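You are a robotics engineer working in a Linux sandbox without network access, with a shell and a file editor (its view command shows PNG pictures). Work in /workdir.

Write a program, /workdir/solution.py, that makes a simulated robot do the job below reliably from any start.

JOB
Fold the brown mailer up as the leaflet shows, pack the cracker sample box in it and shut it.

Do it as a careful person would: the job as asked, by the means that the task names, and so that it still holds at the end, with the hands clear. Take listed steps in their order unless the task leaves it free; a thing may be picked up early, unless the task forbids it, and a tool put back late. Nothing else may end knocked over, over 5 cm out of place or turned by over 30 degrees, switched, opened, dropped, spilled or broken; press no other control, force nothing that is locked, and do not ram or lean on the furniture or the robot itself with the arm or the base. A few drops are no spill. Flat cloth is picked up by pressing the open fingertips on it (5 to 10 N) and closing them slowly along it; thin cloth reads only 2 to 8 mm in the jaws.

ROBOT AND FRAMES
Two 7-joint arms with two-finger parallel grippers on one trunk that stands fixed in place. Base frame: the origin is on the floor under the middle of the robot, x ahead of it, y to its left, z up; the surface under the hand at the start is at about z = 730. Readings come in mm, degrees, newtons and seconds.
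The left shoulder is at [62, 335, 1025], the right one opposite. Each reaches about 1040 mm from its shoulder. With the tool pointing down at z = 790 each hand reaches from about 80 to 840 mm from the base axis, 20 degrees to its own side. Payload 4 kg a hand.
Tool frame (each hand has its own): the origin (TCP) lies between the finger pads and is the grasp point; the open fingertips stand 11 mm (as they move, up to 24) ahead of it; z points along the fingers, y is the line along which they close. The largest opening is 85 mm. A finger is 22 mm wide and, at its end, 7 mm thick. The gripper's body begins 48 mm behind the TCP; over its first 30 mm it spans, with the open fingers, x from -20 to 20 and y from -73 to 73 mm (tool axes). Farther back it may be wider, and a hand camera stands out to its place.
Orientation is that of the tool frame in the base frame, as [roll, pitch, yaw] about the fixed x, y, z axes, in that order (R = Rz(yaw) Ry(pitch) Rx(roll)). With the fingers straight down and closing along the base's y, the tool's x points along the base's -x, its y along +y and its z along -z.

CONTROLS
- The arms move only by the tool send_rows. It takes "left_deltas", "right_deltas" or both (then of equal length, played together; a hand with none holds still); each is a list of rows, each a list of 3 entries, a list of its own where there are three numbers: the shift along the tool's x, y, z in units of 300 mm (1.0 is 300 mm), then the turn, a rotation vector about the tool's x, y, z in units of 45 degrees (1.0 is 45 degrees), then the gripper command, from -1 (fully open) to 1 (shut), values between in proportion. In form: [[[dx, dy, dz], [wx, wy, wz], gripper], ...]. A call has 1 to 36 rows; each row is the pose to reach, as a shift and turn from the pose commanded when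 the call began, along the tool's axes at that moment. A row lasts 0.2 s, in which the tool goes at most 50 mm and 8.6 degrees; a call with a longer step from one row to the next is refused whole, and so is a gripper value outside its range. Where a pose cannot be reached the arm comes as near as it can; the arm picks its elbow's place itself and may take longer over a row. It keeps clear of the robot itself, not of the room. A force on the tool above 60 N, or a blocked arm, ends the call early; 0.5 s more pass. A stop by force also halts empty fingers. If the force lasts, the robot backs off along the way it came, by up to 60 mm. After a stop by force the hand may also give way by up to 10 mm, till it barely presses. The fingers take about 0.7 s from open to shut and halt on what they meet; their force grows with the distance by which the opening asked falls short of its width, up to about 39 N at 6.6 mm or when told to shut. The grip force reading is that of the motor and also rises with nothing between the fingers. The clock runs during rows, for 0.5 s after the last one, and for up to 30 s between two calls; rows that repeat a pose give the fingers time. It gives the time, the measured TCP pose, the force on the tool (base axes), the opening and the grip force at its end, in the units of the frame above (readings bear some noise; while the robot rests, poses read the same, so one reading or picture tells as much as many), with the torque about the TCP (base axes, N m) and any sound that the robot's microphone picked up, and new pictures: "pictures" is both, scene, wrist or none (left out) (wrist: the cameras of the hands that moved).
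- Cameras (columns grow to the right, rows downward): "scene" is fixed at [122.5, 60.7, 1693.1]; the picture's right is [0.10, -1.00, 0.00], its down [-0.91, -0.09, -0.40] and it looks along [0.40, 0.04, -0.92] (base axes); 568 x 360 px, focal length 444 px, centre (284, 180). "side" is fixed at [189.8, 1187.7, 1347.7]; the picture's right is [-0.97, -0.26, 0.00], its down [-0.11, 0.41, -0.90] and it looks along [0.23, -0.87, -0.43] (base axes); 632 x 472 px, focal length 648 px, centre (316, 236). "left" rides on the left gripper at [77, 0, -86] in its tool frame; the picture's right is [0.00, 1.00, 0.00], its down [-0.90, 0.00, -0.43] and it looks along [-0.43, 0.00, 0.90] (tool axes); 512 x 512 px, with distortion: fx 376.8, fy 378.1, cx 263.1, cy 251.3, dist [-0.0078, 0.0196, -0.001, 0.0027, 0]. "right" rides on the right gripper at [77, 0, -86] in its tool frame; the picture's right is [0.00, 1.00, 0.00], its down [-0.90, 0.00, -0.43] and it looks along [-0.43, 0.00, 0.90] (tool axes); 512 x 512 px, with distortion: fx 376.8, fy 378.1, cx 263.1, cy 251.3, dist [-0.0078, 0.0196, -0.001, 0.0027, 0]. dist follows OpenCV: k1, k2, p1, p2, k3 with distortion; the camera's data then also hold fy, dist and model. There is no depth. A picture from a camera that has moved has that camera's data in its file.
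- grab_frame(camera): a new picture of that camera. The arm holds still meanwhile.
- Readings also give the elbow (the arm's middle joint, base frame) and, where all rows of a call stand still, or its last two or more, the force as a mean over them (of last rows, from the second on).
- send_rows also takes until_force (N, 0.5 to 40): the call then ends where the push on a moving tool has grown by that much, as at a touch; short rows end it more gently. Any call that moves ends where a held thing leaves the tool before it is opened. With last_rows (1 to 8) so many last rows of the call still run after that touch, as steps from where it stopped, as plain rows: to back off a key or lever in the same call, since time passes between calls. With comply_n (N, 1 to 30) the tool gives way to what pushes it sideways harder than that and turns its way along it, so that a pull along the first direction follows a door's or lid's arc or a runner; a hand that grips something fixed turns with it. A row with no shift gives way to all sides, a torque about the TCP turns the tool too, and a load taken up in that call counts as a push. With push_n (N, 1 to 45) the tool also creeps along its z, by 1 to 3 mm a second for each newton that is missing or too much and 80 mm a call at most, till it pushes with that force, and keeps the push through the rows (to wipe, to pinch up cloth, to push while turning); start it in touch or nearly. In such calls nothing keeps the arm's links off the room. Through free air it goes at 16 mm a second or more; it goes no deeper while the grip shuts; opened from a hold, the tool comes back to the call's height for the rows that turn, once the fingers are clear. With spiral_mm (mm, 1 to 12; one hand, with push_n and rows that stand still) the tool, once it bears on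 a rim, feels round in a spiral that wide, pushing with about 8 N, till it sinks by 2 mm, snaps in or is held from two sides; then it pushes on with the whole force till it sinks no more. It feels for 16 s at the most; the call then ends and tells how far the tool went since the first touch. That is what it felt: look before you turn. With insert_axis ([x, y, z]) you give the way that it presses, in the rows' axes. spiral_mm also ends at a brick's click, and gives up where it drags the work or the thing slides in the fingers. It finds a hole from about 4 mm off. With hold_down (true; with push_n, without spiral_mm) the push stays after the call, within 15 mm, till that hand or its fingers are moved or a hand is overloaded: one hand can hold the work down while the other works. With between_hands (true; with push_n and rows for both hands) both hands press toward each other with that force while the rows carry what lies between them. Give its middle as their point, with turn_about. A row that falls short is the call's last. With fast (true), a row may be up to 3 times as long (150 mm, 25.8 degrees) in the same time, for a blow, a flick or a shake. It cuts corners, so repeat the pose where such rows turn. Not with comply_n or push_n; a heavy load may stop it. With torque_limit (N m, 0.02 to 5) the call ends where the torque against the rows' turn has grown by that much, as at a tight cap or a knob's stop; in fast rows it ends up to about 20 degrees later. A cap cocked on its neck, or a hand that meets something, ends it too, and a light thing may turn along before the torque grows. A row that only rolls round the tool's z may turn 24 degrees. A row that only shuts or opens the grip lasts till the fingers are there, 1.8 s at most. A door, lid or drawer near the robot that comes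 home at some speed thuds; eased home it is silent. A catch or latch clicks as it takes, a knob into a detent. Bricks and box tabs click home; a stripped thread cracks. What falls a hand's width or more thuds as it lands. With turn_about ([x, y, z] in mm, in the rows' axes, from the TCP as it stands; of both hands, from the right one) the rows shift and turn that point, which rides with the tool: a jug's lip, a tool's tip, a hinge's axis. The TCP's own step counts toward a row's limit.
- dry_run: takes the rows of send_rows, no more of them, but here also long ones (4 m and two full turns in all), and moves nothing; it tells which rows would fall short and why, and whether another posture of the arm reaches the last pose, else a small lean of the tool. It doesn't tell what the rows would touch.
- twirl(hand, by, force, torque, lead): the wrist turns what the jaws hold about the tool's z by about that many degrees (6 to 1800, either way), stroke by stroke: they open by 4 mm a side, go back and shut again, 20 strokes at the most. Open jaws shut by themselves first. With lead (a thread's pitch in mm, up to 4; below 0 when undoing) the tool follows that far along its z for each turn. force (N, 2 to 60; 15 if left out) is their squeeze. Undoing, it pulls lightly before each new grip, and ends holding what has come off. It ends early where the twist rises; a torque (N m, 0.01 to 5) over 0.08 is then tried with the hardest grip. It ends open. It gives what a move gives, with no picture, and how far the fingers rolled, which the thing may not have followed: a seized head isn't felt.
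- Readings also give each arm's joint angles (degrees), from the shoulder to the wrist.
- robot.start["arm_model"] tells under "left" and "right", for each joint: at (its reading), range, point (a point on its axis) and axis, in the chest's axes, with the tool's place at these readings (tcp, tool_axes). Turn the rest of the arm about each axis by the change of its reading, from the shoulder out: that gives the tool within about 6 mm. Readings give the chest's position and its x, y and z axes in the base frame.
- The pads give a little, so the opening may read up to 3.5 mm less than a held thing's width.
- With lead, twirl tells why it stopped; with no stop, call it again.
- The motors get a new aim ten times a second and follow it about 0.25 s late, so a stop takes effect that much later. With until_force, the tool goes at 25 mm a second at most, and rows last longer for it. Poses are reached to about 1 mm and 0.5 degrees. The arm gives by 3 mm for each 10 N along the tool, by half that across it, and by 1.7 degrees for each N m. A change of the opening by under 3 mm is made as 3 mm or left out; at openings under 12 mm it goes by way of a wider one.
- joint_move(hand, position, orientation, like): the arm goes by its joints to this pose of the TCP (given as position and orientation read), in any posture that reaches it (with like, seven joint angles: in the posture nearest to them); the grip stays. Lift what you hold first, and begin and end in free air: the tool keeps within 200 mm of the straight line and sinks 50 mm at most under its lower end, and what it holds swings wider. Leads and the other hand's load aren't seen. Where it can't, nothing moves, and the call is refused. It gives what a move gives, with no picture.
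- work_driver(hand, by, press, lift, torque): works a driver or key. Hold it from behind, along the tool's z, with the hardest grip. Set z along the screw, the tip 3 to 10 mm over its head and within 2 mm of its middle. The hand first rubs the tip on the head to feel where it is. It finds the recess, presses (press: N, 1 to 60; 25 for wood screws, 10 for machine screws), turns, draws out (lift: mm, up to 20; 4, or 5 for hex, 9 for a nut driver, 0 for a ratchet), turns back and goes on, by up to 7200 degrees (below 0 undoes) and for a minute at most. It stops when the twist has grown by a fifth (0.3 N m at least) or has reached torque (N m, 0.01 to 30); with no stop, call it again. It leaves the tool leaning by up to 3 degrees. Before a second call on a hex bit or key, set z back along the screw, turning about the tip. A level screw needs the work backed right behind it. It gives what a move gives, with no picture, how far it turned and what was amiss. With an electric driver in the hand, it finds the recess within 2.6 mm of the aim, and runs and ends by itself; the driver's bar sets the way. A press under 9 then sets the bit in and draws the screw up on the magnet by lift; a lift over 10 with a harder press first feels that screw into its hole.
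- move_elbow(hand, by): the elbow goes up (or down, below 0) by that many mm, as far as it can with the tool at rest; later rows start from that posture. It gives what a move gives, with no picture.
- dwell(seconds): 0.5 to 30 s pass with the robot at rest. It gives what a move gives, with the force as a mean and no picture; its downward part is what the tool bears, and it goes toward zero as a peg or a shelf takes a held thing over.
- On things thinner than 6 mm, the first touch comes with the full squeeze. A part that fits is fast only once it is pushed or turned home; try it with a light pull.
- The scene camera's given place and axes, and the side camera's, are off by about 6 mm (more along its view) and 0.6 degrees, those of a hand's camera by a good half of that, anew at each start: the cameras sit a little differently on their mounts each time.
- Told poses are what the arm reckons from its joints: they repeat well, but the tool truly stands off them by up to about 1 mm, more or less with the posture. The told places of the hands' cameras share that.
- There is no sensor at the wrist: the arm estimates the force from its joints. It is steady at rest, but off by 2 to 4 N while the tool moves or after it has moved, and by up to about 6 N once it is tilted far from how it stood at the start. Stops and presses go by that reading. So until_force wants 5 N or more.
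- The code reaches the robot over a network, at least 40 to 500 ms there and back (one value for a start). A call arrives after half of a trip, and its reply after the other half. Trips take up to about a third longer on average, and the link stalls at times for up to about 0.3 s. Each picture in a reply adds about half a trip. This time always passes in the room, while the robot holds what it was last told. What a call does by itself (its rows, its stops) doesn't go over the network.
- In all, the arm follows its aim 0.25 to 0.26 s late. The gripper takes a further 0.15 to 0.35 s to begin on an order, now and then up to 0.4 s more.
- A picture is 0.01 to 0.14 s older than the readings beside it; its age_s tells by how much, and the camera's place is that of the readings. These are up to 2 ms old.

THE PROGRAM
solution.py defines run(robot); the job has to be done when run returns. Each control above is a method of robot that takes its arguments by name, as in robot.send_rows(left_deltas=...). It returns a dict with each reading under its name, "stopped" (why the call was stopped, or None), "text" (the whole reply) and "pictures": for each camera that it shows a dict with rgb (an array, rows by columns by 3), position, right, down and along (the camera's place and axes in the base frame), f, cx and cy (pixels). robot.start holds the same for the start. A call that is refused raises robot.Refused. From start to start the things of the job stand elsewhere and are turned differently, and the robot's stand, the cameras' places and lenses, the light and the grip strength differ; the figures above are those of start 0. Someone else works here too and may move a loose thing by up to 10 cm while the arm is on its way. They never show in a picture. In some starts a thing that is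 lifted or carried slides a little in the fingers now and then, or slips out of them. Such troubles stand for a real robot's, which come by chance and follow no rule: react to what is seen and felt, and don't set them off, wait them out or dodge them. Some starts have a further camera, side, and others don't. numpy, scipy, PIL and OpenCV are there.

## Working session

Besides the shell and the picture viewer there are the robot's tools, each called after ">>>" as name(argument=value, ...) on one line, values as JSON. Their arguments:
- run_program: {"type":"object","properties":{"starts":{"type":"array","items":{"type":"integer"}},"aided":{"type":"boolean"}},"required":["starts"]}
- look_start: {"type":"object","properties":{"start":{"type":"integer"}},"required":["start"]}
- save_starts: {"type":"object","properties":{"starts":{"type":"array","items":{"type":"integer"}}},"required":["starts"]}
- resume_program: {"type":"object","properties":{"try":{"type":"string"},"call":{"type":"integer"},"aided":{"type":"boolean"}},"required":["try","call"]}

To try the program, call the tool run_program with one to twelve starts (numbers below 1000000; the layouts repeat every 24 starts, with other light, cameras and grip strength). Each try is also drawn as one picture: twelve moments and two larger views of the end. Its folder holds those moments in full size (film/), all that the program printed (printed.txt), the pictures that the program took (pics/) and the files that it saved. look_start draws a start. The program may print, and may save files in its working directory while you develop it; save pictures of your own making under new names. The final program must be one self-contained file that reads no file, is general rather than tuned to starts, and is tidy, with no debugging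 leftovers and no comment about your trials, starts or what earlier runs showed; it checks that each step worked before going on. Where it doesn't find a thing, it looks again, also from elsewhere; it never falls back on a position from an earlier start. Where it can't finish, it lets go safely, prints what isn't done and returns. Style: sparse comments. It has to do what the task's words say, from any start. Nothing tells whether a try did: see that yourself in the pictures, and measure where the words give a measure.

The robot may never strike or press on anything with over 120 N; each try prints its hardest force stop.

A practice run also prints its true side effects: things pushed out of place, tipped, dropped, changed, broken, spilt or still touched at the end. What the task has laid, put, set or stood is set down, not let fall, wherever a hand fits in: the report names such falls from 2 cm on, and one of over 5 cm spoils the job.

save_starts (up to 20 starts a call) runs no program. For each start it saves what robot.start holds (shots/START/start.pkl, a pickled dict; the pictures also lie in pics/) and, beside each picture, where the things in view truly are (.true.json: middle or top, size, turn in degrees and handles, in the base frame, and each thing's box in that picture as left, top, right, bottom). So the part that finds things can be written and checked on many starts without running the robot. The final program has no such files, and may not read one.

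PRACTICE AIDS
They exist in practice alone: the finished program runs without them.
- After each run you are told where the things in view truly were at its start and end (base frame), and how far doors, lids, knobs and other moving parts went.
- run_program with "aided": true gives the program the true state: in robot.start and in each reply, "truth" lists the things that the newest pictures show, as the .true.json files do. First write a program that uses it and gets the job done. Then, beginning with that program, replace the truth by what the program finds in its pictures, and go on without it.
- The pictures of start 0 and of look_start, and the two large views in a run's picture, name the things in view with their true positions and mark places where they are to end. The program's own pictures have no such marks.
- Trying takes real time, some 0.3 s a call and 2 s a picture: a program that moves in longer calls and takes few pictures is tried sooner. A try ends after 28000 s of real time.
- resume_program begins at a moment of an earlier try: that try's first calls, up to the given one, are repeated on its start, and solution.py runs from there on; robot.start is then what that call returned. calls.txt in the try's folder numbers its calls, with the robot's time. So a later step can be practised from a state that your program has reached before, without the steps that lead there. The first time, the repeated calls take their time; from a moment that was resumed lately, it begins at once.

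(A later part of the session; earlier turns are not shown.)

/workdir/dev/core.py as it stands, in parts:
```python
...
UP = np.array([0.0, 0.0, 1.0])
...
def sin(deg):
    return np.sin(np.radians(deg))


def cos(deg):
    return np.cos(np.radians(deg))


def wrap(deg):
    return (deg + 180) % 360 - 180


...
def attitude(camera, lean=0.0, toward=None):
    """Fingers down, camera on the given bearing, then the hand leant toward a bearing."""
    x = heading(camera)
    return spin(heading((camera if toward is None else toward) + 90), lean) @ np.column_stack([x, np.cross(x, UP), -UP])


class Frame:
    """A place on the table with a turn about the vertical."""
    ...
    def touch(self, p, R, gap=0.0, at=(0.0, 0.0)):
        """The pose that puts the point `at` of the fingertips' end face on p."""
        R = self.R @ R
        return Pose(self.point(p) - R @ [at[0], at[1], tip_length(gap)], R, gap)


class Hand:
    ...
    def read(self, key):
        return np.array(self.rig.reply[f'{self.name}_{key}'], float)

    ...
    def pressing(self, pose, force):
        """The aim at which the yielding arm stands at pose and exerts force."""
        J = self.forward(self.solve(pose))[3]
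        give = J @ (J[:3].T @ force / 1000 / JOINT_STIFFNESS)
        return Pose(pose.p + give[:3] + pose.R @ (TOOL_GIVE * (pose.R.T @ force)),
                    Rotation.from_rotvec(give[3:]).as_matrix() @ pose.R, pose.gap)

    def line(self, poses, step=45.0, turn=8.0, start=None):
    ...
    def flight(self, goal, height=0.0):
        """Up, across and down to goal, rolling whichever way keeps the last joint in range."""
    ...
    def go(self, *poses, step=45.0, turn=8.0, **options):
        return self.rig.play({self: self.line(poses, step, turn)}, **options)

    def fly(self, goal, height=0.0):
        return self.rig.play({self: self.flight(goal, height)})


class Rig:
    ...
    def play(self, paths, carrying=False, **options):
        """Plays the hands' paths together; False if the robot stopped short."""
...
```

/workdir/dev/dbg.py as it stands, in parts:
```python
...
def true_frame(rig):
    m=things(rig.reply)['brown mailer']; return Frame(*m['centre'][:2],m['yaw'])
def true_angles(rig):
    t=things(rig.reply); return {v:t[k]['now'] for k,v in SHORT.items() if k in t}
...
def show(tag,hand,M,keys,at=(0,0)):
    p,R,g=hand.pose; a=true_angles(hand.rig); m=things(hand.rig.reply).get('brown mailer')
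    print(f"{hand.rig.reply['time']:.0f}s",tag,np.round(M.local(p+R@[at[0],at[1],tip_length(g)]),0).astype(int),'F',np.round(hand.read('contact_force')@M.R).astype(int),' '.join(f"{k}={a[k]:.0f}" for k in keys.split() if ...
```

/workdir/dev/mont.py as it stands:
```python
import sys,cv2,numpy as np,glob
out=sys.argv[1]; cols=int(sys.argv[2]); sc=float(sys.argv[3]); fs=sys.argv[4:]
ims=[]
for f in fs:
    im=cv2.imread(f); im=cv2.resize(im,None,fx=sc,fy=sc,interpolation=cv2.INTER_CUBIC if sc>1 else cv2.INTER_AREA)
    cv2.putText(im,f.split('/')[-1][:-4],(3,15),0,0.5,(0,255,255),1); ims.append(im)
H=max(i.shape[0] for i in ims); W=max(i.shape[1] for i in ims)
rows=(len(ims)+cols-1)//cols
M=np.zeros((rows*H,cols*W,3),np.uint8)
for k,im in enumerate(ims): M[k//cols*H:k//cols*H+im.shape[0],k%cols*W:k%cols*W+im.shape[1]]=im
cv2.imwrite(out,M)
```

>>> resume_program(try="020_start2", call=11, aided=true)

```text
start 2: the program ran to its end; ended at 134 s after 34 calls; force stops 0; side effects: mailer is still touched; picture: runs/022_start2/film.png
truly, at the start (base frame, mm): brown mailer middle [551.0, 104.0, 731.0], turned -44.0 degrees; cracker sample box middle [546.0, -108.0, 744.0], turned -24.0 degrees; brown mailer inside top [553.0, 106.0, 733.0], turned -44.0 degrees; brown mailer left lid wing middle [597.0, 304.0, 731.0], turned to 0.0 degrees (shut 90.0, open 0.0); brown mailer left back ear middle [524.0, 251.0, 731.0], turned to 0.0 degrees (shut 90.0, open 0.0); brown mailer lid middle [672.0, 229.0, 731.0], turned to -0.0 degrees (shut 90.0, open 0.0); brown mailer left outer wall middle [461.0, 191.0, 731.0], turned to 0.0 degrees (shut 90.0, open 0.0); brown mailer left wall top middle [440.0, 212.0, 731.0], turned to 0.0 degrees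 (shut 90.0, open 0.0); brown mailer back wall middle [612.0, 167.0, 731.0], turned to -0.0 degrees (shut 90.0, open 0.0); brown mailer left inner wall middle [419.0, 232.0, 731.0], turned to 0.0 degrees (shut 90.0, open 0.0); brown mailer tuck flap middle [730.0, 288.0, 731.0], turned to -0.0 degrees (shut 90.0, open 0.0); brown mailer right front ear middle [578.0, -44.0, 731.0], turned to -0.0 degrees (shut 90.0, open 0.0); brown mailer left front ear middle [403.0, 127.0, 731.0], turned to -0.0 degrees (shut 90.0, open 0.0); brown mailer right lid wing middle [750.0, 156.0, 731.0], turned to 0.0 degrees (shut 90.0, open 0.0); brown mailer front wall middle [489.0, 41.0, 731.0], turned to 0.0 degrees (shut 90.0, open 0.0); brown mailer right inner wall middle [683.0, -25.0, 731.0], turned to 0.0 degrees (shut 90.0, open 0.0)
truly, at the end (base frame, mm): brown mailer middle [507.0, 158.0, 731.0], turned -38.0 degrees; cracker sample box middle [546.0, -108.0, 744.0], turned -24.0 degrees; brown mailer inside top [509.0, 161.0, 733.0], turned -38.0 degrees; brown mailer front wall middle [467.0, 107.0, 758.0], turned to 82.7 degrees (shut 90.0, open 0.0); brown mailer tuck flap middle [664.0, 361.0, 733.0], turned to 0.8 degrees (shut 90.0, open 0.0); brown mailer back wall middle [561.0, 228.0, 731.0], turned to -0.0 degrees (shut 90.0, open 0.0); brown mailer left outer wall middle [408.0, 235.0, 732.0], turned to 0.4 degrees (shut 90.0, open 0.0); brown mailer right outer wall middle [605.0, 81.0, 732.0], turned to 0.5 degrees (shut 90.0, open 0.0); brown mailer lid middle [614.0, 296.0, 732.0], turned to 0.3 degrees (shut 90.0, open 0.0); brown mailer left front ear middle [370.0, 182.0, 757.0], turned to -0.3 degrees (shut 90.0, open 0.0); brown mailer right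 front ear middle [563.0, 32.0, 757.0], turned to -0.3 degrees (shut 90.0, open 0.0); brown mailer left back ear middle [463.0, 301.0, 732.0], turned to 0.1 degrees (shut 90.0, open 0.0); brown mailer right back ear middle [656.0, 152.0, 732.0], turned to 0.2 degrees (shut 90.0, open 0.0); brown mailer left wall top middle [384.0, 253.0, 732.0], turned to -0.0 degrees (shut 90.0, open 0.0); brown mailer right wall top middle [629.0, 63.0, 732.0], turned to 0.0 degrees (shut 90.0, open 0.0); brown mailer right lid wing middle [699.0, 232.0, 732.0], turned to 0.0 degrees (shut 90.0, open 0.0)
truly, parts that move: brown mailer left lid wing turns from 90 (shut) to 0 (open) degrees: 0 at the start, 0 to 0 on the way, 0 at the end; brown mailer left back ear turns from 90 (shut) to 0 (open) degrees: 0 at the start, 0 to 0.1 on the way, 0.1 at the end; brown mailer lid turns from 90 (shut) to 0 (open) degrees: -0 at the start, -0 to 0.3 on the way, 0.3 at the end; brown mailer left outer wall turns from 90 (shut) to 0 (open) degrees: 0 at the start, 0 to 0.4 on the way, 0.4 at the end; brown mailer left wall top turns from 90 (shut) to 0 (open) degrees: 0 at the start, 0 to 0 on the way, -0 at the end; brown mailer back wall turns from 90 (shut) to 0 (open) degrees: -0 at the start, -0 to -0 on the way, -0 at the end; brown mailer left inner wall turns from 90 (shut) to 0 (open) degrees: 0 at the start, 0 to 0 on the way, -0 at the end; brown mailer tuck flap turns from 90 (shut) to 0 (open) degrees: -0 at the start, -0 to 0.8 on the way, 0.8 at the end
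41s rest after 0 [  0 -90  29] F [ 1  0 -1] F=64 rfe=0 [0 0 1] -38.0 0
45s rest after 1 [  0 -90  29] F [ 1  1 -1] F=70 rfe=0 [0 0 1] -38.0 0
50s rest after 3 [  1 -90  29] F [1 1 1] F=76 rfe=0 [0 0 1] -38.0 0
62s rest after 8 [  0 -89  28] F [ 1  3 -1] F=78 rfe=0 [0 0 1] -38.0 0
87s rest after 20 [  0 -90  29] F [ 0  1 -1] F=79 rfe=0 [0 0 1] -38.0 0
89s 140 [ -1 -32  28] F [  0 -10   6] F=139 rfe=-7 [0 0 1] -38.0 0
94s rest [  0 -87  30] F [ 0  0 -1] F=83 rfe=-0 [0 0 1] -38.0 0
103s push [ -2 288   0] F [ 0 17 31] B=0 L=-0 T=0 rbe=0 F=83 [0 0 1] -38.0 0
   >> stopped in row 6 (left hand): the held thing left the tool; the commanded pose is now the measured one
108s 10 [  1 259  57] F [ 2 -1  0] B=-0 L=0 T=1 rbe=0 F=83 [-1 -4  1] -38.0 0
110s 20 [  0 233 112] F [ 3  1 -1] B=-0 L=0 T=1 rbe=0 F=83 [-1 -4  1] -38.0 0
112s 30 [ -1 193 155] F [ 1 -3  0] B=-0 L=0 T=1 rbe=0 F=83 [-1 -4  1] -38.0 0
   >> left hand out of reach, approached as far as the arm can: row 6 (row 6: joint 4 at its end (1 is at the shoulder); short by 16.0 mm and 5.0 degrees)
114s rest [  0 291 110] F [ 2 -2 -1] B=-0 L=0 T=1 rbe=0 F=83 [-1 -4  1] -38.0 0
116s up [  0 240  50] F [ 1  1 -1] B=-0 L=0 T=1 rbe=0 F=83 [-1 -4  1] -38.0 0
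118s up [  0 165 121] F [ 1 -2 -1] B=-0 L=0 T=1 rbe=0 F=83 [-1 -4  1] -38.0 0
120s up [  0 105 125] F [ 1 -2  0] B=-0 L=0 rbe=0 F=83 [-1 -4  1] -38.0 0
122s up [ 1 78 65] F [0 1 0] B=-0 L=0 rbe=0 F=83 [-1 -4  1] -38.0 0
123s up [ 0 66 42] F [ 1 -1  0] B=-0 L=0 rbe=0 F=83 [-1 -4  1] -38.0 0
124s face [ 0 43 38] F [-1 -1 -1] B=-0 L=0 rbe=0 F=83 [-1 -4  1] -38.0 0
125s face [-1 32 31] F [1 0 1] B=-0 L=0 rbe=0 F=83 [-1 -4  1] -38.0 0
126s face [-1 24 22] F [3 0 0] B=-0 L=0 rbe=0 F=83 [-1 -4  1] -38.0 0
134s rest [  0 260  59] F [ 0 -1  1] B=-0 L=0 T=1 rbe=0 F=83 [-1 -4  1] -38.0 0
```

```bash
cd /workdir; sed -n 14,28p runs/022_start2/calls.txt; cat > dev/e13.py <<'E'
def hold(hand,M,p,R,gap,force):
    pose=M.touch(p,R,gap,(11,0))
    return hand.line([pose,hand.pressing(pose,-force*UP)],step=8)
def drag(hand,M,G,cam):
    R=attitude(cam)
    hand.fly(M.touch([0,-63,70],R,40),90); hand.go(M.touch([0,-63,16],R,40),step=20); hand.go(M.touch([0,-61.4,14],R,0)); hand.go(hand.aim,hand.aim)
    print('width',hand.pose.gap)
    n=int(max(np.linalg.norm(G.o-M.o)/20,abs(wrap(G.yaw-M.yaw))/6))+1
    hand.go(*[Frame(*(M.o+s*(G.o-M.o))[:2],M.yaw+s*wrap(G.yaw-M.yaw)).touch([0,-61.4,14],R,0) for s in np.arange(1,n+1)/n]); show('dragged',hand,G,'F')
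    hand.go(hand.aim._replace(gap=40)); hand.go(G.touch([0,-63,75],R,40)); show('let go',hand,G,'F')
def run(robot):
    rig=Rig(robot); L,Rr=rig.left,rig.right; M=true_frame(rig); E=(-11,0)
    G=Frame(480,170,-10); RH=attitude(-90,15); R1=attitude(90,-3); R2=attitude(90,25)
    L.go(M.touch([0,45,30],attitude(90,25),85,(11,0))); L.fly(G.touch([0,292,60],R1,40,E),60); M=true_frame(rig)
    drag(Rr,M,G,0); M=true_frame(rig)
    rig.play({L:L.flight(M.touch([0,292,15],R1,40,E)),Rr:Rr.flight(M.touch([0,-15,15],RH,85,(11,0)),90)})
    rig.play({Rr:hold(Rr,M,[0,-15,2.6],RH,85,32),L:L.line([M.touch([0,290,4],R1,40,E),L.pressing(M.touch([0,287,0],R1,40,E),-4*UP)],step=8)})
    def arc(b,N=0,D=0):
        a=np.array([1,1.8,2.05])*b; l=np.array([52.7,120,48])
        return L.pressing(M.touch([0,61.4+l@cos(a),l@sin(a)],R1,40,E),M.R@[0,-cos(a[2]),-sin(a[2])]*N-D*UP)
    K='B L T rbe F'
    L.go(arc(0,14,8),arc(0,14,8),step=6); show('push',L,M,K,E)
    L.go(*[arc(a,16) for a in (1,2,4,7,10)],step=8); show('10',L,M,K,E)
    L.go(*[arc(a,16) for a in (15,20)],step=15); show('20',L,M,K,E)
    L.go(*[arc(a,16) for a in (25,30)],step=15); show('30',L,M,K,E)
    L.go(M.touch([0,250,165],R1,40,E),M.touch([0,300,100],R2,40,E),M.touch([0,290,30],R2,40,E),step=40); show('rest',L,M,K,E)
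    if true_angles(rig)['B']<4: return
    for p in ((240,50),(165,120),(105,125),(78,65),(66,42)):
        L.go(M.touch([0,*p],R2,40,E),step=15); show('up',L,M,K,E)
    def face(a,N=0,r=40): return L.pressing(M.touch([0,61.4+r*cos(a)+1.3*sin(a),1.3+r*sin(a)-1.3*cos(a)],R2,40,E),M.R@[0,-sin(a),cos(a)]*N)
    for a in (110,125,140):
        L.go(face(a,a/5-14),step=12); show('face',L,M,K,E)
    robot.grab_frame(camera='side'); rig.reply=robot.dwell(seconds=4)
    L.go(face(110),face(80),M.touch([0,160,40],R2,40,E),M.touch([0,260,60],R2,40,E),step=22); show('rest',L,M,K,E)
E
cat dev/core.py dev/dbg.py dev/e13.py > solution.py
```

```text
14 44.6 s send_rows
15 50.4 s send_rows
16 58.4 s send_rows
17 62.0 s send_rows
18 70.1 s send_rows
19 78.0 s send_rows
20 86.0 s send_rows
21 87.2 s send_rows
22 89.0 s send_rows
23 92.8 s dwell
24 94.4 s send_rows
25 95.4 s send_rows
26 97.8 s send_rows
27 100.0 s send_rows
28 101.8 s send_rows
```

>>> resume_program(try="022_start2", call=24, aided=true)

```text
start 2: the program ran to its end; ended at 134 s after 17 calls; force stops 0; side effects: mailer is still touched; picture: runs/023_start2/film.png
truly, at the start (base frame, mm): brown mailer middle [551.0, 104.0, 731.0], turned -44.0 degrees; cracker sample box middle [546.0, -108.0, 744.0], turned -24.0 degrees; brown mailer inside top [553.0, 106.0, 733.0], turned -44.0 degrees; brown mailer left lid wing middle [597.0, 304.0, 731.0], turned to 0.0 degrees (shut 90.0, open 0.0); brown mailer left back ear middle [524.0, 251.0, 731.0], turned to 0.0 degrees (shut 90.0, open 0.0); brown mailer lid middle [672.0, 229.0, 731.0], turned to -0.0 degrees (shut 90.0, open 0.0); brown mailer left outer wall middle [461.0, 191.0, 731.0], turned to 0.0 degrees (shut 90.0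, open 0.0); brown mailer left wall top middle [440.0, 212.0, 731.0], turned to 0.0 degrees (shut 90.0, open 0.0); brown mailer back wall middle [612.0, 167.0, 731.0], turned to -0.0 degrees (shut 90.0, open 0.0); brown mailer left inner wall middle [419.0, 232.0, 731.0], turned to 0.0 degrees (shut 90.0, open 0.0); brown mailer tuck flap middle [730.0, 288.0, 731.0], turned to -0.0 degrees (shut 90.0, open 0.0); brown mailer right front ear middle [578.0, -44.0, 731.0], turned to -0.0 degrees (shut 90.0, open 0.0); brown mailer left front ear middle [403.0, 127.0, 731.0], turned to -0.0 degrees (shut 90.0, open 0.0); brown mailer right lid wing middle [750.0, 156.0, 731.0], turned to 0.0 degrees (shut 90.0, open 0.0); brown mailer front wall middle [489.0, 41.0, 731.0], turned to 0.0 degrees (shut 90.0, open 0.0); brown mailer right inner wall middle [683.0, -25.0, 731.0], turned to 0.0 degrees (shut 90.0, open 0.0)
truly, at the end (base frame, mm): brown mailer middle [480.0, 163.0, 731.0], turned -10.0 degrees; cracker sample box middle [546.0, -108.0, 744.0], turned -24.0 degrees; brown mailer inside top [481.0, 167.0, 733.0], turned -10.0 degrees; brown mailer front wall middle [469.0, 99.0, 758.0], turned to 82.7 degrees (shut 90.0, open 0.0); brown mailer tuck flap middle [525.0, 416.0, 733.0], turned to 0.0 degrees (shut 90.0, open 0.0); brown mailer back wall middle [496.0, 250.0, 731.0], turned to -0.0 degrees (shut 90.0, open 0.0); brown mailer left outer wall middle [357.0, 185.0, 732.0], turned to 0.0 degrees (shut 90.0, open 0.0); brown mailer right outer wall middle [603.0, 141.0, 732.0], turned to 0.0 degrees (shut 90.0, open 0.0); brown mailer left front ear middle [349.0, 120.0, 757.0], turned to -0.3 degrees (shut 90.0, open 0.0); brown mailer right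 front ear middle [589.0, 78.0, 757.0], turned to -0.3 degrees (shut 90.0, open 0.0); brown mailer lid middle [511.0, 335.0, 732.0], turned to 0.5 degrees (shut 90.0, open 0.0); brown mailer left back ear middle [375.0, 270.0, 732.0], turned to 0.1 degrees (shut 90.0, open 0.0); brown mailer right back ear middle [616.0, 227.0, 732.0], turned to 0.1 degrees (shut 90.0, open 0.0); brown mailer left wall top middle [328.0, 190.0, 732.0], turned to -0.0 degrees (shut 90.0, open 0.0); brown mailer right wall top middle [633.0, 136.0, 732.0], turned to 0.0 degrees (shut 90.0, open 0.0); brown mailer left lid wing middle [406.0, 355.0, 732.0], turned to 0.0 degrees (shut 90.0, open 0.0)
truly, parts that move: brown mailer left lid wing turns from 90 (shut) to 0 (open) degrees: 0 at the start, 0 to 0 on the way, 0 at the end; brown mailer left back ear turns from 90 (shut) to 0 (open) degrees: 0 at the start, 0 to 0.1 on the way, 0.1 at the end; brown mailer lid turns from 90 (shut) to 0 (open) degrees: -0 at the start, -0 to 0.5 on the way, 0.5 at the end; brown mailer left outer wall turns from 90 (shut) to 0 (open) degrees: 0 at the start, 0 to 0.2 on the way, 0 at the end; brown mailer left wall top turns from 90 (shut) to 0 (open) degrees: 0 at the start, 0 to 0 on the way, -0 at the end; brown mailer back wall turns from 90 (shut) to 0 (open) degrees: -0 at the start, -0 to 0.1 on the way, -0 at the end; brown mailer left inner wall turns from 90 (shut) to 0 (open) degrees: 0 at the start, 0 to 0 on the way, -0 at the end; brown mailer tuck flap turns from 90 (shut) to 0 (open) degrees: -0 at the start, -0 to -0 on the way, 0 at the end
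width 2.8
113s dragged [  1 -61  15] F [-1  0 -1] F=90 [2 1 2] -10.0 0
116s let go [  1 -63  75] F [ 0  0 -1] F=83 [1 1 2] -10.0 0
123s push [ -4 290   0] F [-3 20 35] B=0 L=0 T=0 rbe=0 F=83 [0 0 1] -10.0 0
   >> stopped in row 3 (left hand): the held thing left the tool; the commanded pose is now the measured one
127s 10 [ -1 262  58] F [ 0 -3  0] B=-0 L=0 T=0 rbe=0 F=83 [ 0 -8  1] -10.0 0
129s 20 [ -1 236 113] F [ 0 -1  0] B=-0 L=0 T=0 rbe=0 F=83 [ 0 -8  1] -10.0 0
131s 30 [ -1 195 156] F [-1 -1 -2] B=-0 L=0 T=0 rbe=0 F=83 [ 0 -8  1] -10.0 0
134s rest [  1 290  29] F [ 3 -1 -1] B=-0 L=0 T=0 rbe=0 F=83 [ 0 -8  1] -10.0 0
```

```bash
cd /workdir; cat runs/023_start2/calls.txt | tail -18 | head -10; python3 - <<'E'
s=open('dev/e13.py').read()
s=s.replace("    L.go(M.touch([0,45,30],attitude(90,25),85,(11,0))); L.fly(G.touch([0,292,60],R1,40,E),60); M=true_frame(rig)\n    drag(Rr,M,G,0); M=true_frame(rig)\n","")
open('dev/e13.py','w').write(s)
E
cat dev/core.py dev/dbg.py dev/e13.py > solution.py
```

```text
24 94.4 s send_rows
25 95.4 s send_rows
26 98.1 s send_rows
27 106.1 s send_rows
28 108.3 s send_rows
29 109.8 s send_rows
30 111.0 s send_rows
31 112.7 s send_rows
32 114.3 s send_rows
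33 115.5 s send_rows
```

>>> resume_program(try="023_start2", call=33, aided=true)

```text
start 2: the program ran to its end; ended at 132 s after 7 calls; force stops 0; side effects: mailer is still touched; picture: runs/024_start2/film.png
truly, at the start (base frame, mm): brown mailer middle [551.0, 104.0, 731.0], turned -44.0 degrees; cracker sample box middle [546.0, -108.0, 744.0], turned -24.0 degrees; brown mailer inside top [553.0, 106.0, 733.0], turned -44.0 degrees; brown mailer left lid wing middle [597.0, 304.0, 731.0], turned to 0.0 degrees (shut 90.0, open 0.0); brown mailer left back ear middle [524.0, 251.0, 731.0], turned to 0.0 degrees (shut 90.0, open 0.0); brown mailer lid middle [672.0, 229.0, 731.0], turned to -0.0 degrees (shut 90.0, open 0.0); brown mailer left outer wall middle [461.0, 191.0, 731.0], turned to 0.0 degrees (shut 90.0, open 0.0); brown mailer left wall top middle [440.0, 212.0, 731.0], turned to 0.0 degrees (shut 90.0, open 0.0); brown mailer back wall middle [612.0, 167.0, 731.0], turned to -0.0 degrees (shut 90.0, open 0.0); brown mailer left inner wall middle [419.0, 232.0, 731.0], turned to 0.0 degrees (shut 90.0, open 0.0); brown mailer tuck flap middle [730.0, 288.0, 731.0], turned to -0.0 degrees (shut 90.0, open 0.0); brown mailer right front ear middle [578.0, -44.0, 731.0], turned to -0.0 degrees (shut 90.0, open 0.0); brown mailer left front ear middle [403.0, 127.0, 731.0], turned to -0.0 degrees (shut 90.0, open 0.0); brown mailer right lid wing middle [750.0, 156.0, 731.0], turned to 0.0 degrees (shut 90.0, open 0.0); brown mailer front wall middle [489.0, 41.0, 731.0], turned to 0.0 degrees (shut 90.0, open 0.0); brown mailer right inner wall middle [683.0, -25.0, 731.0], turned to 0.0 degrees (shut 90.0,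 open 0.0)
truly, at the end (base frame, mm): brown mailer middle [481.0, 169.0, 731.0], turned -10.0 degrees; cracker sample box middle [546.0, -108.0, 744.0], turned -24.0 degrees; brown mailer inside top [481.0, 173.0, 733.0], turned -10.0 degrees; brown mailer tuck flap middle [525.0, 419.0, 762.0], turned to 0.8 degrees (shut 90.0, open 0.0); brown mailer front wall middle [469.0, 105.0, 758.0], turned to 82.8 degrees (shut 90.0, open 0.0); brown mailer back wall middle [496.0, 256.0, 731.0], turned to -0.0 degrees (shut 90.0, open 0.0); brown mailer left outer wall middle [357.0, 191.0, 732.0], turned to 0.1 degrees (shut 90.0, open 0.0); brown mailer right outer wall middle [604.0, 147.0, 732.0], turned to 0.1 degrees (shut 90.0, open 0.0); brown mailer left front ear middle [349.0, 126.0, 757.0], turned to -0.3 degrees (shut 90.0, open 0.0); brown mailer right front ear middle [590.0, 84.0, 757.0], turned to -0.3 degrees (shut 90.0, open 0.0); brown mailer lid middle [511.0, 339.0, 744.0], turned to 12.3 degrees (shut 90.0, open 0.0); brown mailer left back ear middle [375.0, 275.0, 732.0], turned to 0.1 degrees (shut 90.0, open 0.0); brown mailer left wall top middle [328.0, 196.0, 732.0], turned to -0.0 degrees (shut 90.0, open 0.0); brown mailer right back ear middle [616.0, 233.0, 732.0], turned to 0.1 degrees (shut 90.0, open 0.0); brown mailer right wall top middle [633.0, 142.0, 732.0], turned to 0.0 degrees (shut 90.0, open 0.0); brown mailer left lid wing middle [406.0, 360.0, 745.0], turned to 0.0 degrees (shut 90.0, open 0.0)
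truly, parts that move: brown mailer left lid wing turns from 90 (shut) to 0 (open) degrees: 0 at the start, 0 to 0 on the way, 0 at the end; brown mailer left back ear turns from 90 (shut) to 0 (open) degrees: 0 at the start, 0 to 0.1 on the way, 0.1 at the end; brown mailer lid turns from 90 (shut) to 0 (open) degrees: -0 at the start, -0 to 44.7 on the way, 12.3 at the end; brown mailer left outer wall turns from 90 (shut) to 0 (open) degrees: 0 at the start, 0 to 0.1 on the way, 0.1 at the end; brown mailer left wall top turns from 90 (shut) to 0 (open) degrees: 0 at the start, 0 to 0 on the way, -0 at the end; brown mailer back wall turns from 90 (shut) to 0 (open) degrees: -0 at the start, -0 to 14.2 on the way, -0 at the end; brown mailer left inner wall turns from 90 (shut) to 0 (open) degrees: 0 at the start, 0 to 0 on the way, -0 at the end; brown mailer tuck flap turns from 90 (shut) to 0 (open) degrees: -0 at the start, -0 to 5.2 on the way, 0.8 at the end
123s push [  0 281   0] F [ 0 11  7] B=-0 L=0 T=0 rbe=0 F=83 [0 0 1] -10.0 0
126s 10 [ -1 269  61] F [2 9 1] B=7 L=11 T=3 rbe=0 F=83 [ 0 -2  1] -10.0 0
128s 20 [ -1 239 116] F [-2  4  1] B=8 L=31 T=5 rbe=0 F=83 [ 0 -2  1] -10.0 0
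130s 30 [ -2 195 158] F [ 0  1 -1] B=14 L=45 T=5 rbe=0 F=83 [ 0 -2  1] -10.0 0
132s rest [  1 290  31] F [ 2 -1 -1] B=-0 L=12 T=1 rbe=0 F=83 [ 0 -2  1] -10.0 0
```

```bash
cd /workdir; python3 - <<'E'
s=open('dev/e13.py').read()
a=s.index("    def arc(b")
s=s[:a]+'''    def arc(l,N=0,D=0):
        a=np.array([.25,1.25,1.35])*l; l=np.array([52.7,120,48])
        return L.pressing(M.touch([0,61.4+l@cos(a),l@sin(a)],R1,40,E),M.R@[0,-cos(a[2]),-sin(a[2])]*N-D*UP)
    K='B L T rbe F'; R2=attitude(90,35)
    L.go(arc(0,14,8),arc(0,14,8),*[arc(a,14) for a in (1.5,3,6,10)],step=8); L.go(*[arc(a,12) for a in (20,30,40,48,48,48,48,48)],step=20); show('48',L,M,K,E)
    L.go(M.touch([0,250,165],R1,40,E),M.touch([0,300,100],R2,40,E),M.touch([0,290,18],R2,40,E),step=40); show('rest',L,M,K,E)
    if true_angles(rig)['L']<8: return
    for p in ((268,20),(245,80),(195,135),(138,160),(115,100),(98,60),(78,42)):
        L.go(M.touch([0,*p],R2,40,E),step=20); show('up',L,M,K,E)
    def face(a,N=0,r=40): return L.pressing(M.touch([0,61.4+r*cos(a)+1.3*sin(a),1.3+r*sin(a)-1.3*cos(a)],R2,40,E),M.R@[0,-sin(a),cos(a)]*N)
    for a in (90,110,125,140):
        L.go(face(a,a/5-12),step=12); show('face',L,M,K,E)
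    robot.grab_frame(camera='side'); rig.reply=robot.dwell(seconds=5)
    L.go(face(110),face(80),M.touch([0,160,40],R2,40,E),M.touch([0,260,60],R2,40,E),step=22); show('rest',L,M,K,E)
    Rr.go(M.touch([0,-15,10],RH,85,(11,0)),M.touch([0,-25,90],RH,85,(11,0)),step=20); show('free',L,M,K,E)
'''
open('dev/e13.py','w').write(s)
E
cat dev/core.py dev/dbg.py dev/e13.py > solution.py
```

```text
(no output)
```

>>> resume_program(try="023_start2", call=33, aided=true)

```text
start 2: the program ran to its end; ended at 160 s after 21 calls; force stops 0; side effects: none; picture: runs/025_start2/film.png
truly, at the start (base frame, mm): brown mailer middle [551.0, 104.0, 731.0], turned -44.0 degrees; cracker sample box middle [546.0, -108.0, 744.0], turned -24.0 degrees; brown mailer inside top [553.0, 106.0, 733.0], turned -44.0 degrees; brown mailer left lid wing middle [597.0, 304.0, 731.0], turned to 0.0 degrees (shut 90.0, open 0.0); brown mailer left back ear middle [524.0, 251.0, 731.0], turned to 0.0 degrees (shut 90.0, open 0.0); brown mailer lid middle [672.0, 229.0, 731.0], turned to -0.0 degrees (shut 90.0, open 0.0); brown mailer left outer wall middle [461.0, 191.0, 731.0], turned to 0.0 degrees (shut 90.0, open 0.0); brown mailer left wall top middle [440.0, 212.0, 731.0], turned to 0.0 degrees (shut 90.0, open 0.0); brown mailer back wall middle [612.0, 167.0, 731.0], turned to -0.0 degrees (shut 90.0, open 0.0); brown mailer left inner wall middle [419.0, 232.0, 731.0], turned to 0.0 degrees (shut 90.0, open 0.0); brown mailer tuck flap middle [730.0, 288.0, 731.0], turned to -0.0 degrees (shut 90.0, open 0.0); brown mailer right front ear middle [578.0, -44.0, 731.0], turned to -0.0 degrees (shut 90.0, open 0.0); brown mailer left front ear middle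 [403.0, 127.0, 731.0], turned to -0.0 degrees (shut 90.0, open 0.0); brown mailer right lid wing middle [750.0, 156.0, 731.0], turned to 0.0 degrees (shut 90.0, open 0.0); brown mailer front wall middle [489.0, 41.0, 731.0], turned to 0.0 degrees (shut 90.0, open 0.0); brown mailer right inner wall middle [683.0, -25.0, 731.0], turned to 0.0 degrees (shut 90.0, open 0.0)
truly, at the end (base frame, mm): brown mailer middle [480.0, 155.0, 731.0], turned -10.0 degrees; cracker sample box middle [546.0, -108.0, 744.0], turned -24.0 degrees; brown mailer inside top [481.0, 159.0, 733.0], turned -10.0 degrees; brown mailer front wall middle [469.0, 91.0, 758.0], turned to 82.5 degrees (shut 90.0, open 0.0); brown mailer lid middle [502.0, 272.0, 791.0], turned to 85.7 degrees (shut 90.0, open 0.0); brown mailer tuck flap middle [506.0, 294.0, 866.0], turned to -46.5 degrees (shut 90.0, open 0.0); brown mailer back wall middle [496.0, 242.0, 732.0], turned to 0.1 degrees (shut 90.0, open 0.0); brown mailer right front ear middle [589.0, 69.0, 757.0], turned to -0.3 degrees (shut 90.0, open 0.0); brown mailer left front ear middle [349.0, 113.0, 757.0], turned to -0.3 degrees (shut 90.0, open 0.0); brown mailer right lid wing middle [607.0, 257.0, 793.0], turned to -12.1 degrees (shut 90.0, open 0.0); brown mailer right outer wall middle [603.0, 133.0, 732.0], turned to 0.4 degrees (shut 90.0, open 0.0); brown mailer left lid wing middle [399.0, 295.0, 793.0], turned to -12.1 degrees (shut 90.0, open 0.0); brown mailer left outer wall middle [358.0, 178.0, 732.0], turned to 0.6 degrees (shut 90.0, open 0.0); brown mailer right back ear middle [616.0, 218.0, 732.0], turned to 0.5 degrees (shut 90.0, open 0.0); brown mailer left back ear middle [376.0, 263.0, 732.0], turned to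 0.6 degrees (shut 90.0, open 0.0); brown mailer right wall top middle [633.0, 127.0, 732.0], turned to 0.0 degrees (shut 90.0, open 0.0)
truly, parts that move: brown mailer left lid wing turns from 90 (shut) to 0 (open) degrees: 0 at the start, -30.5 to 0 on the way, -12.1 at the end; brown mailer left back ear turns from 90 (shut) to 0 (open) degrees: 0 at the start, 0 to 0.6 on the way, 0.6 at the end; brown mailer lid turns from 90 (shut) to 0 (open) degrees: -0 at the start, -0 to 147.4 on the way, 85.7 at the end; brown mailer left outer wall turns from 90 (shut) to 0 (open) degrees: 0 at the start, 0 to 0.7 on the way, 0.6 at the end; brown mailer left wall top turns from 90 (shut) to 0 (open) degrees: 0 at the start, 0 to 0 on the way, 0 at the end; brown mailer back wall turns from 90 (shut) to 0 (open) degrees: -0 at the start, -0 to 14.6 on the way, 0.1 at the end; brown mailer left inner wall turns from 90 (shut) to 0 (open) degrees: 0 at the start, 0 to 0 on the way, 0 at the end; brown mailer tuck flap turns from 90 (shut) to 0 (open) degrees: -0 at the start, -81.2 to 5.6 on the way, -46.5 at the end
127s 48 [ -1 191 154] F [4 2 2] B=6 L=55 T=6 rbe=0 F=83 [ 0 -1  1] -10.0 0
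130s rest [  0 290  18] F [ 1 -1 -2] B=-0 L=21 T=1 rbe=0 F=83 [ 0 -1  1] -10.0 0
132s up [  0 269  20] F [ 1  0 -2] B=-0 L=21 T=1 rbe=0 F=83 [ 0 -1  1] -10.0 0
134s up [  1 246  80] F [ 2  0 -3] B=2 L=30 T=1 rbe=0 F=83 [ 0 -1  1] -10.0 0
135s up [  0 196 134] F [ 1 -1 -3] B=10 L=46 T=1 rbe=0 F=83 [ 0 -1  1] -10.0 0
137s up [  0 139 160] F [-1  0 -3] B=15 L=65 T=1 rbe=0 F=83 [ 0 -1  1] -10.0 0
138s up [  0 116  99] F [ 1 -1 -2] B=6 L=83 T=1 rbe=0 F=83 [ 0 -1  1] -10.0 0
140s up [  0 100  60] F [2 3 0] B=4 L=102 T=1 rbe=0 F=83 [ 0 -1  1] -10.0 0
141s up [ 1 82 45] F [-1  6  6] B=-0 L=127 T=-6 rbe=0 F=83 [ 0 -1  1] -10.0 0
142s face [ 1 74 42] F [-1 19  4] B=0 L=132 T=-25 rbe=0 F=83 [ 0 -5  1] -10.0 0
143s face [ 2 65 42] F [-1 29  8] B=-0 L=135 T=-37 rbe=0 F=83 [  2 -10   1] -10.0 0
145s face [ 3 52 40] F [ 0 24 18] B=5 L=140 T=-79 rbe=0 F=83 [  3 -15   1] -10.0 0
146s face [ 3 51 38] F [-4 33 33] B=4 L=142 T=-81 rbe=0 F=83 [  3 -15   1] -10.0 0
   >> stopped in row 4 (left hand): the held thing left the tool; the commanded pose is now the measured one
158s rest [  0 258  61] F [-1 -1 -2] B=0 L=86 T=-46 rbe=0 F=82 [  2 -16   1] -10.0 0
160s free [  0 258  61] F [-1 -1 -1] B=0 L=86 T=-46 rbe=0 F=82 [  2 -16   1] -10.0 0
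```

```bash
cd /workdir; cat > dev/e14.py <<'E'
def hold(hand,M,p,R,gap,force):
    pose=M.touch(p,R,gap,(11,0))
    return hand.line([pose,hand.pressing(pose,-force*UP)],step=8)
def run(robot):
    rig=Rig(robot); L,Rr=rig.left,rig.right; M=true_frame(rig)
    RH=attitude(-90,15); R1=attitude(0,-3,90); E=(0,-30); g=60   # tool y = -mailer y
    rig.play({L:L.flight(M.touch([0,292,15],R1,g,E)),Rr:Rr.flight(M.touch([0,-15,15],RH,85,(11,0)),90)})
    rig.play({Rr:hold(Rr,M,[0,-15,2.6],RH,85,32),L:L.line([M.touch([0,290,4],R1,g,E),L.pressing(M.touch([0,287,0],R1,g,E),-4*UP)],step=8)})
    def arc(l,N=0,D=0):
        a=np.array([.25,1.25,1.35])*l; l=np.array([52.7,120,48])
        return L.pressing(M.touch([0,61.4+l@cos(a),l@sin(a)],R1,g,E),M.R@[0,-cos(a[2]),-sin(a[2])]*N-D*UP)
    K='B L T rbe F'
    L.go(arc(0,14,8),arc(0,14,8),step=8); show('0',L,M,K,E)
    L.go(*[arc(a,14) for a in (1.5,3,6,10)],step=8); show('10',L,M,K,E)
E
python3 - <<'E'
s=open('/workdir/dev/e13.py').read()
a=s.index("    L.go(M.touch([0,250,165]")
s=s[:a]+'''    fork=lambda r,e,lean,g,h=114.1:M.touch([0,h+r*cos(e),1.3+r*sin(e)],attitude(0,lean,90),g)
    L.go(M.touch([0,250,165],R1,40,E)); L.fly(fork(205,30,52,85)); show('rest',L,M,K)
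    if true_angles(rig)['L']<8: return
    L.go(fork(148,27,52,85),step=20); show('fork',L,M,K); L.go(fork(140,30,52,40),fork(134,32,52,0),fork(134,32,52,0),fork(134,32,52,0),fork(134,32,52,0),step=5); show('pinched',L,M,K); print(L.pose.gap)
    def pull(a,T): return L.pressing(fork(186.7,a,90-a-3,0,61.4),M.R@[0,cos(a),sin(a)]*T)
    L.go(pull(35,5),pull(45,7),pull(55,7),step=20); show('55',L,M,K)
    L.go(*[pull(a,7) for a in (65,75,85,95,95,95,95,95,95)],step=20); show('95',L,M,K); robot.grab_frame(camera='side')
    L.go(*[pull(a,0) for a in (85,75,65,58)],step=35); L.go(L.aim._replace(gap=50)); L.go(fork(240,56,34,50,61.4),fork(260,40,38,0,61.4)); show('rest',L,M,K)
    R2=attitude(0,38,90); E=(0,10)
    L.go(M.touch([0,230,28],R2,0,E),M.touch([0,130,28],R2,0,E)); show('in',L,M,K,E)
    def face(a,N=0,r=38): return L.pressing(M.touch([0,61.4+r*cos(a)+1.3*sin(a),1.3+r*sin(a)-1.3*cos(a)],R2,0,E),M.R@[0,-sin(a),cos(a)]*N)
    for a in (50,70,90,110,125,140):
        L.go(face(a,max(4,a/5-12)),step=12); show(f'face {a}',L,M,K,E)
    robot.grab_frame(camera='side'); rig.reply=robot.dwell(seconds=5)
    L.go(face(110),face(80),M.touch([0,160,40],R2,0,E),M.touch([0,260,60],R2,0,E),step=22); show('rest',L,M,K,E)
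    Rr.go(M.touch([0,-15,10],RH,85,(11,0)),M.touch([0,-25,90],RH,85,(11,0)),step=20); show('free',L,M,K,E)
'''
open('/workdir/dev/e14.py','w').write(s)
E
cat dev/core.py dev/dbg.py dev/e14.py > solution.py
```

```text
(no output)
```

>>> resume_program(try="023_start2", call=33, aided=true)

```text
start 2: the program ran to its end; ended at 170 s after 25 calls; force stops 0; side effects: none; picture: runs/026_start2/film.png
truly, at the start (base frame, mm): brown mailer middle [551.0, 104.0, 731.0], turned -44.0 degrees; cracker sample box middle [546.0, -108.0, 744.0], turned -24.0 degrees; brown mailer inside top [553.0, 106.0, 733.0], turned -44.0 degrees; brown mailer left lid wing middle [597.0, 304.0, 731.0], turned to 0.0 degrees (shut 90.0, open 0.0); brown mailer left back ear middle [524.0, 251.0, 731.0], turned to 0.0 degrees (shut 90.0, open 0.0); brown mailer lid middle [672.0, 229.0, 731.0], turned to -0.0 degrees (shut 90.0, open 0.0); brown mailer left outer wall middle [461.0, 191.0, 731.0], turned to 0.0 degrees (shut 90.0, open 0.0); brown mailer left wall top middle [440.0, 212.0, 731.0], turned to 0.0 degrees (shut 90.0, open 0.0); brown mailer back wall middle [612.0, 167.0, 731.0], turned to -0.0 degrees (shut 90.0, open 0.0); brown mailer left inner wall middle [419.0, 232.0, 731.0], turned to 0.0 degrees (shut 90.0, open 0.0); brown mailer tuck flap middle [730.0, 288.0, 731.0], turned to -0.0 degrees (shut 90.0, open 0.0); brown mailer right front ear middle [578.0, -44.0, 731.0], turned to -0.0 degrees (shut 90.0, open 0.0); brown mailer left front ear middle [403.0, 127.0, 731.0], turned to -0.0 degrees (shut 90.0, open 0.0); brown mailer right lid wing middle [750.0, 156.0, 731.0], turned to 0.0 degrees (shut 90.0, open 0.0);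 brown mailer front wall middle [489.0, 41.0, 731.0], turned to 0.0 degrees (shut 90.0, open 0.0); brown mailer right inner wall middle [683.0, -25.0, 731.0], turned to 0.0 degrees (shut 90.0, open 0.0)
truly, at the end (base frame, mm): brown mailer middle [480.0, 169.0, 731.0], turned -10.0 degrees; cracker sample box middle [546.0, -108.0, 744.0], turned -24.0 degrees; brown mailer inside top [481.0, 173.0, 733.0], turned -10.0 degrees; brown mailer front wall middle [469.0, 105.0, 758.0], turned to 82.8 degrees (shut 90.0, open 0.0); brown mailer back wall middle [492.0, 237.0, 757.0], turned to 73.6 degrees (shut 90.0, open 0.0); brown mailer lid middle [500.0, 278.0, 831.0], turned to -19.1 degrees (shut 90.0, open 0.0); brown mailer left front ear middle [349.0, 127.0, 757.0], turned to -0.3 degrees (shut 90.0, open 0.0); brown mailer right front ear middle [589.0, 83.0, 757.0], turned to -0.3 degrees (shut 90.0, open 0.0); brown mailer tuck flap middle [509.0, 326.0, 898.0], turned to -1.2 degrees (shut 90.0, open 0.0); brown mailer left outer wall middle [357.0, 191.0, 732.0], turned to 0.0 degrees (shut 90.0, open 0.0); brown mailer right outer wall middle [603.0, 147.0, 732.0], turned to 0.1 degrees (shut 90.0, open 0.0); brown mailer left lid wing middle [396.0, 298.0, 833.0], turned to 0.0 degrees (shut 90.0, open 0.0); brown mailer right lid wing middle [605.0, 261.0, 833.0], turned to 0.0 degrees (shut 90.0, open 0.0); brown mailer left back ear middle [372.0, 259.0, 756.0], turned to -1.2 degrees (shut 90.0, open 0.0); brown mailer right back ear middle [613.0, 215.0, 756.0], turned to -1.2 degrees (shut 90.0, open 0.0); brown mailer left wall top middle [328.0, 197.0, 732.0], turned to -0.0 degrees (shut 90.0, open 0.0)
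truly, parts that move: brown mailer left lid wing turns from 90 (shut) to 0 (open) degrees: 0 at the start, 0 to 0 on the way, 0 at the end; brown mailer left back ear turns from 90 (shut) to 0 (open) degrees: 0 at the start, -2.8 to 0.1 on the way, -1.2 at the end; brown mailer lid turns from 90 (shut) to 0 (open) degrees: -0 at the start, -47.5 to 53.6 on the way, -19.1 at the end; brown mailer left outer wall turns from 90 (shut) to 0 (open) degrees: 0 at the start, 0 to 0 on the way, 0 at the end; brown mailer left wall top turns from 90 (shut) to 0 (open) degrees: 0 at the start, 0 to 0 on the way, -0 at the end; brown mailer back wall turns from 90 (shut) to 0 (open) degrees: -0 at the start, -0 to 135.8 on the way, 73.6 at the end; brown mailer left inner wall turns from 90 (shut) to 0 (open) degrees: 0 at the start, 0 to 0 on the way, -0 at the end; brown mailer tuck flap turns from 90 (shut) to 0 (open) degrees: -0 at the start, -3.6 to 6.6 on the way, -1.2 at the end
127s 48 [ -1 190 153] F [2 1 1] B=8 L=54 T=5 rbe=0 F=83 [ 0 -1  1] -10.0 0
132s rest [  0 292 104] F [ 2  0 -3] B=-0 L=20 T=1 rbe=0 F=83 [ 0 -1  1] -10.0 0
134s fork [  0 246  69] F [ 2  1 -2] B=-0 L=20 T=1 rbe=0 F=83 [ 0 -1  1] -10.0 0
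136s pinched [  0 229  73] F [ 5  0 -1] B=0 L=30 T=7 rbe=0 F=83 [ 0 -1  1] -10.0 0
2.8
138s 55 [  0 169 153] F [  4  -3 -11] B=35 L=27 T=-4 rbe=0 F=83 [ 0 -1  2] -10.0 0
141s 95 [  1  46 191] F [ -3   2 -10] B=77 L=23 T=-3 rbe=0 F=83 [ 0 -1  3] -10.0 2
148s rest [  0 261 169] F [ 0 -1 -2] B=36 L=21 T=-1 rbe=0 F=83 [ 0 -1  1] -10.0 0
150s in [  0 130  28] F [ 2  0 -2] B=41 L=25 T=-1 rbe=0 F=83 [ 0 -1  1] -10.0 0
151s face 50 [-1 85 31] F [ 1  1 -2] B=56 L=31 T=-1 rbe=0 F=83 [ 0 -1  1] -10.0 0
152s face 70 [ 0 74 37] F [-1  4 -4] B=70 L=25 T=-1 rbe=0 F=83 [ 0 -1  1] -10.0 0
154s face 90 [ 0 61 40] F [ 2  4 -4] B=88 L=25 T=-1 rbe=0 F=83 [ 0 -1  1] -10.0 0
155s face 110 [ 0 49 39] F [0 9 3] B=104 L=6 T=-1 rbe=0 F=83 [ 0 -1  1] -10.0 0
156s face 125 [ 0 39 35] F [1 9 7] B=119 L=-21 T=-1 rbe=0 F=83 [ 0 -1  1] -10.0 0
157s face 140 [ 0 32 30] F [ 0  9 14] B=135 L=-46 T=-1 rbe=-1 F=83 [ 0 -1  1] -10.0 0
167s rest [ -1 261  60] F [ 0 -2 -2] B=74 L=-19 T=-1 rbe=-1 F=83 [ 0 -1  1] -10.0 0
170s free [  0 261  60] F [ 1 -1 -2] B=74 L=-19 T=-1 rbe=-1 F=83 [-1 -2  1] -10.0 0
```

```bash
cd /workdir; ls runs/026_start2/pics runs/026_start2/film; python3 dev/mont.py v/a.png 3 0.9 $(ls runs/026_start2/pics/*side.png | tail -2) $(ls runs/026_start2/film/* | tail -1); tail -8 runs/026_start2/calls.txt
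```

```text
runs/026_start2/film:
00_114s.png
01_121s.png
02_121s.png
03_128s.png
04_136s.png
05_136s.png
06_144s.png
07_144s.png
08_153s.png
09_163s.png
10_163s.png
11_170s.png

runs/026_start2/pics:
067_side.json
067_side.png
080_side.json
080_side.png
51 153.7 s send_rows
52 155.0 s send_rows
53 156.0 s send_rows
54 157.0 s send_rows
55 157.2 s grab_frame
56 163.2 s dwell
57 166.6 s send_rows
58 169.5 s send_rows
```

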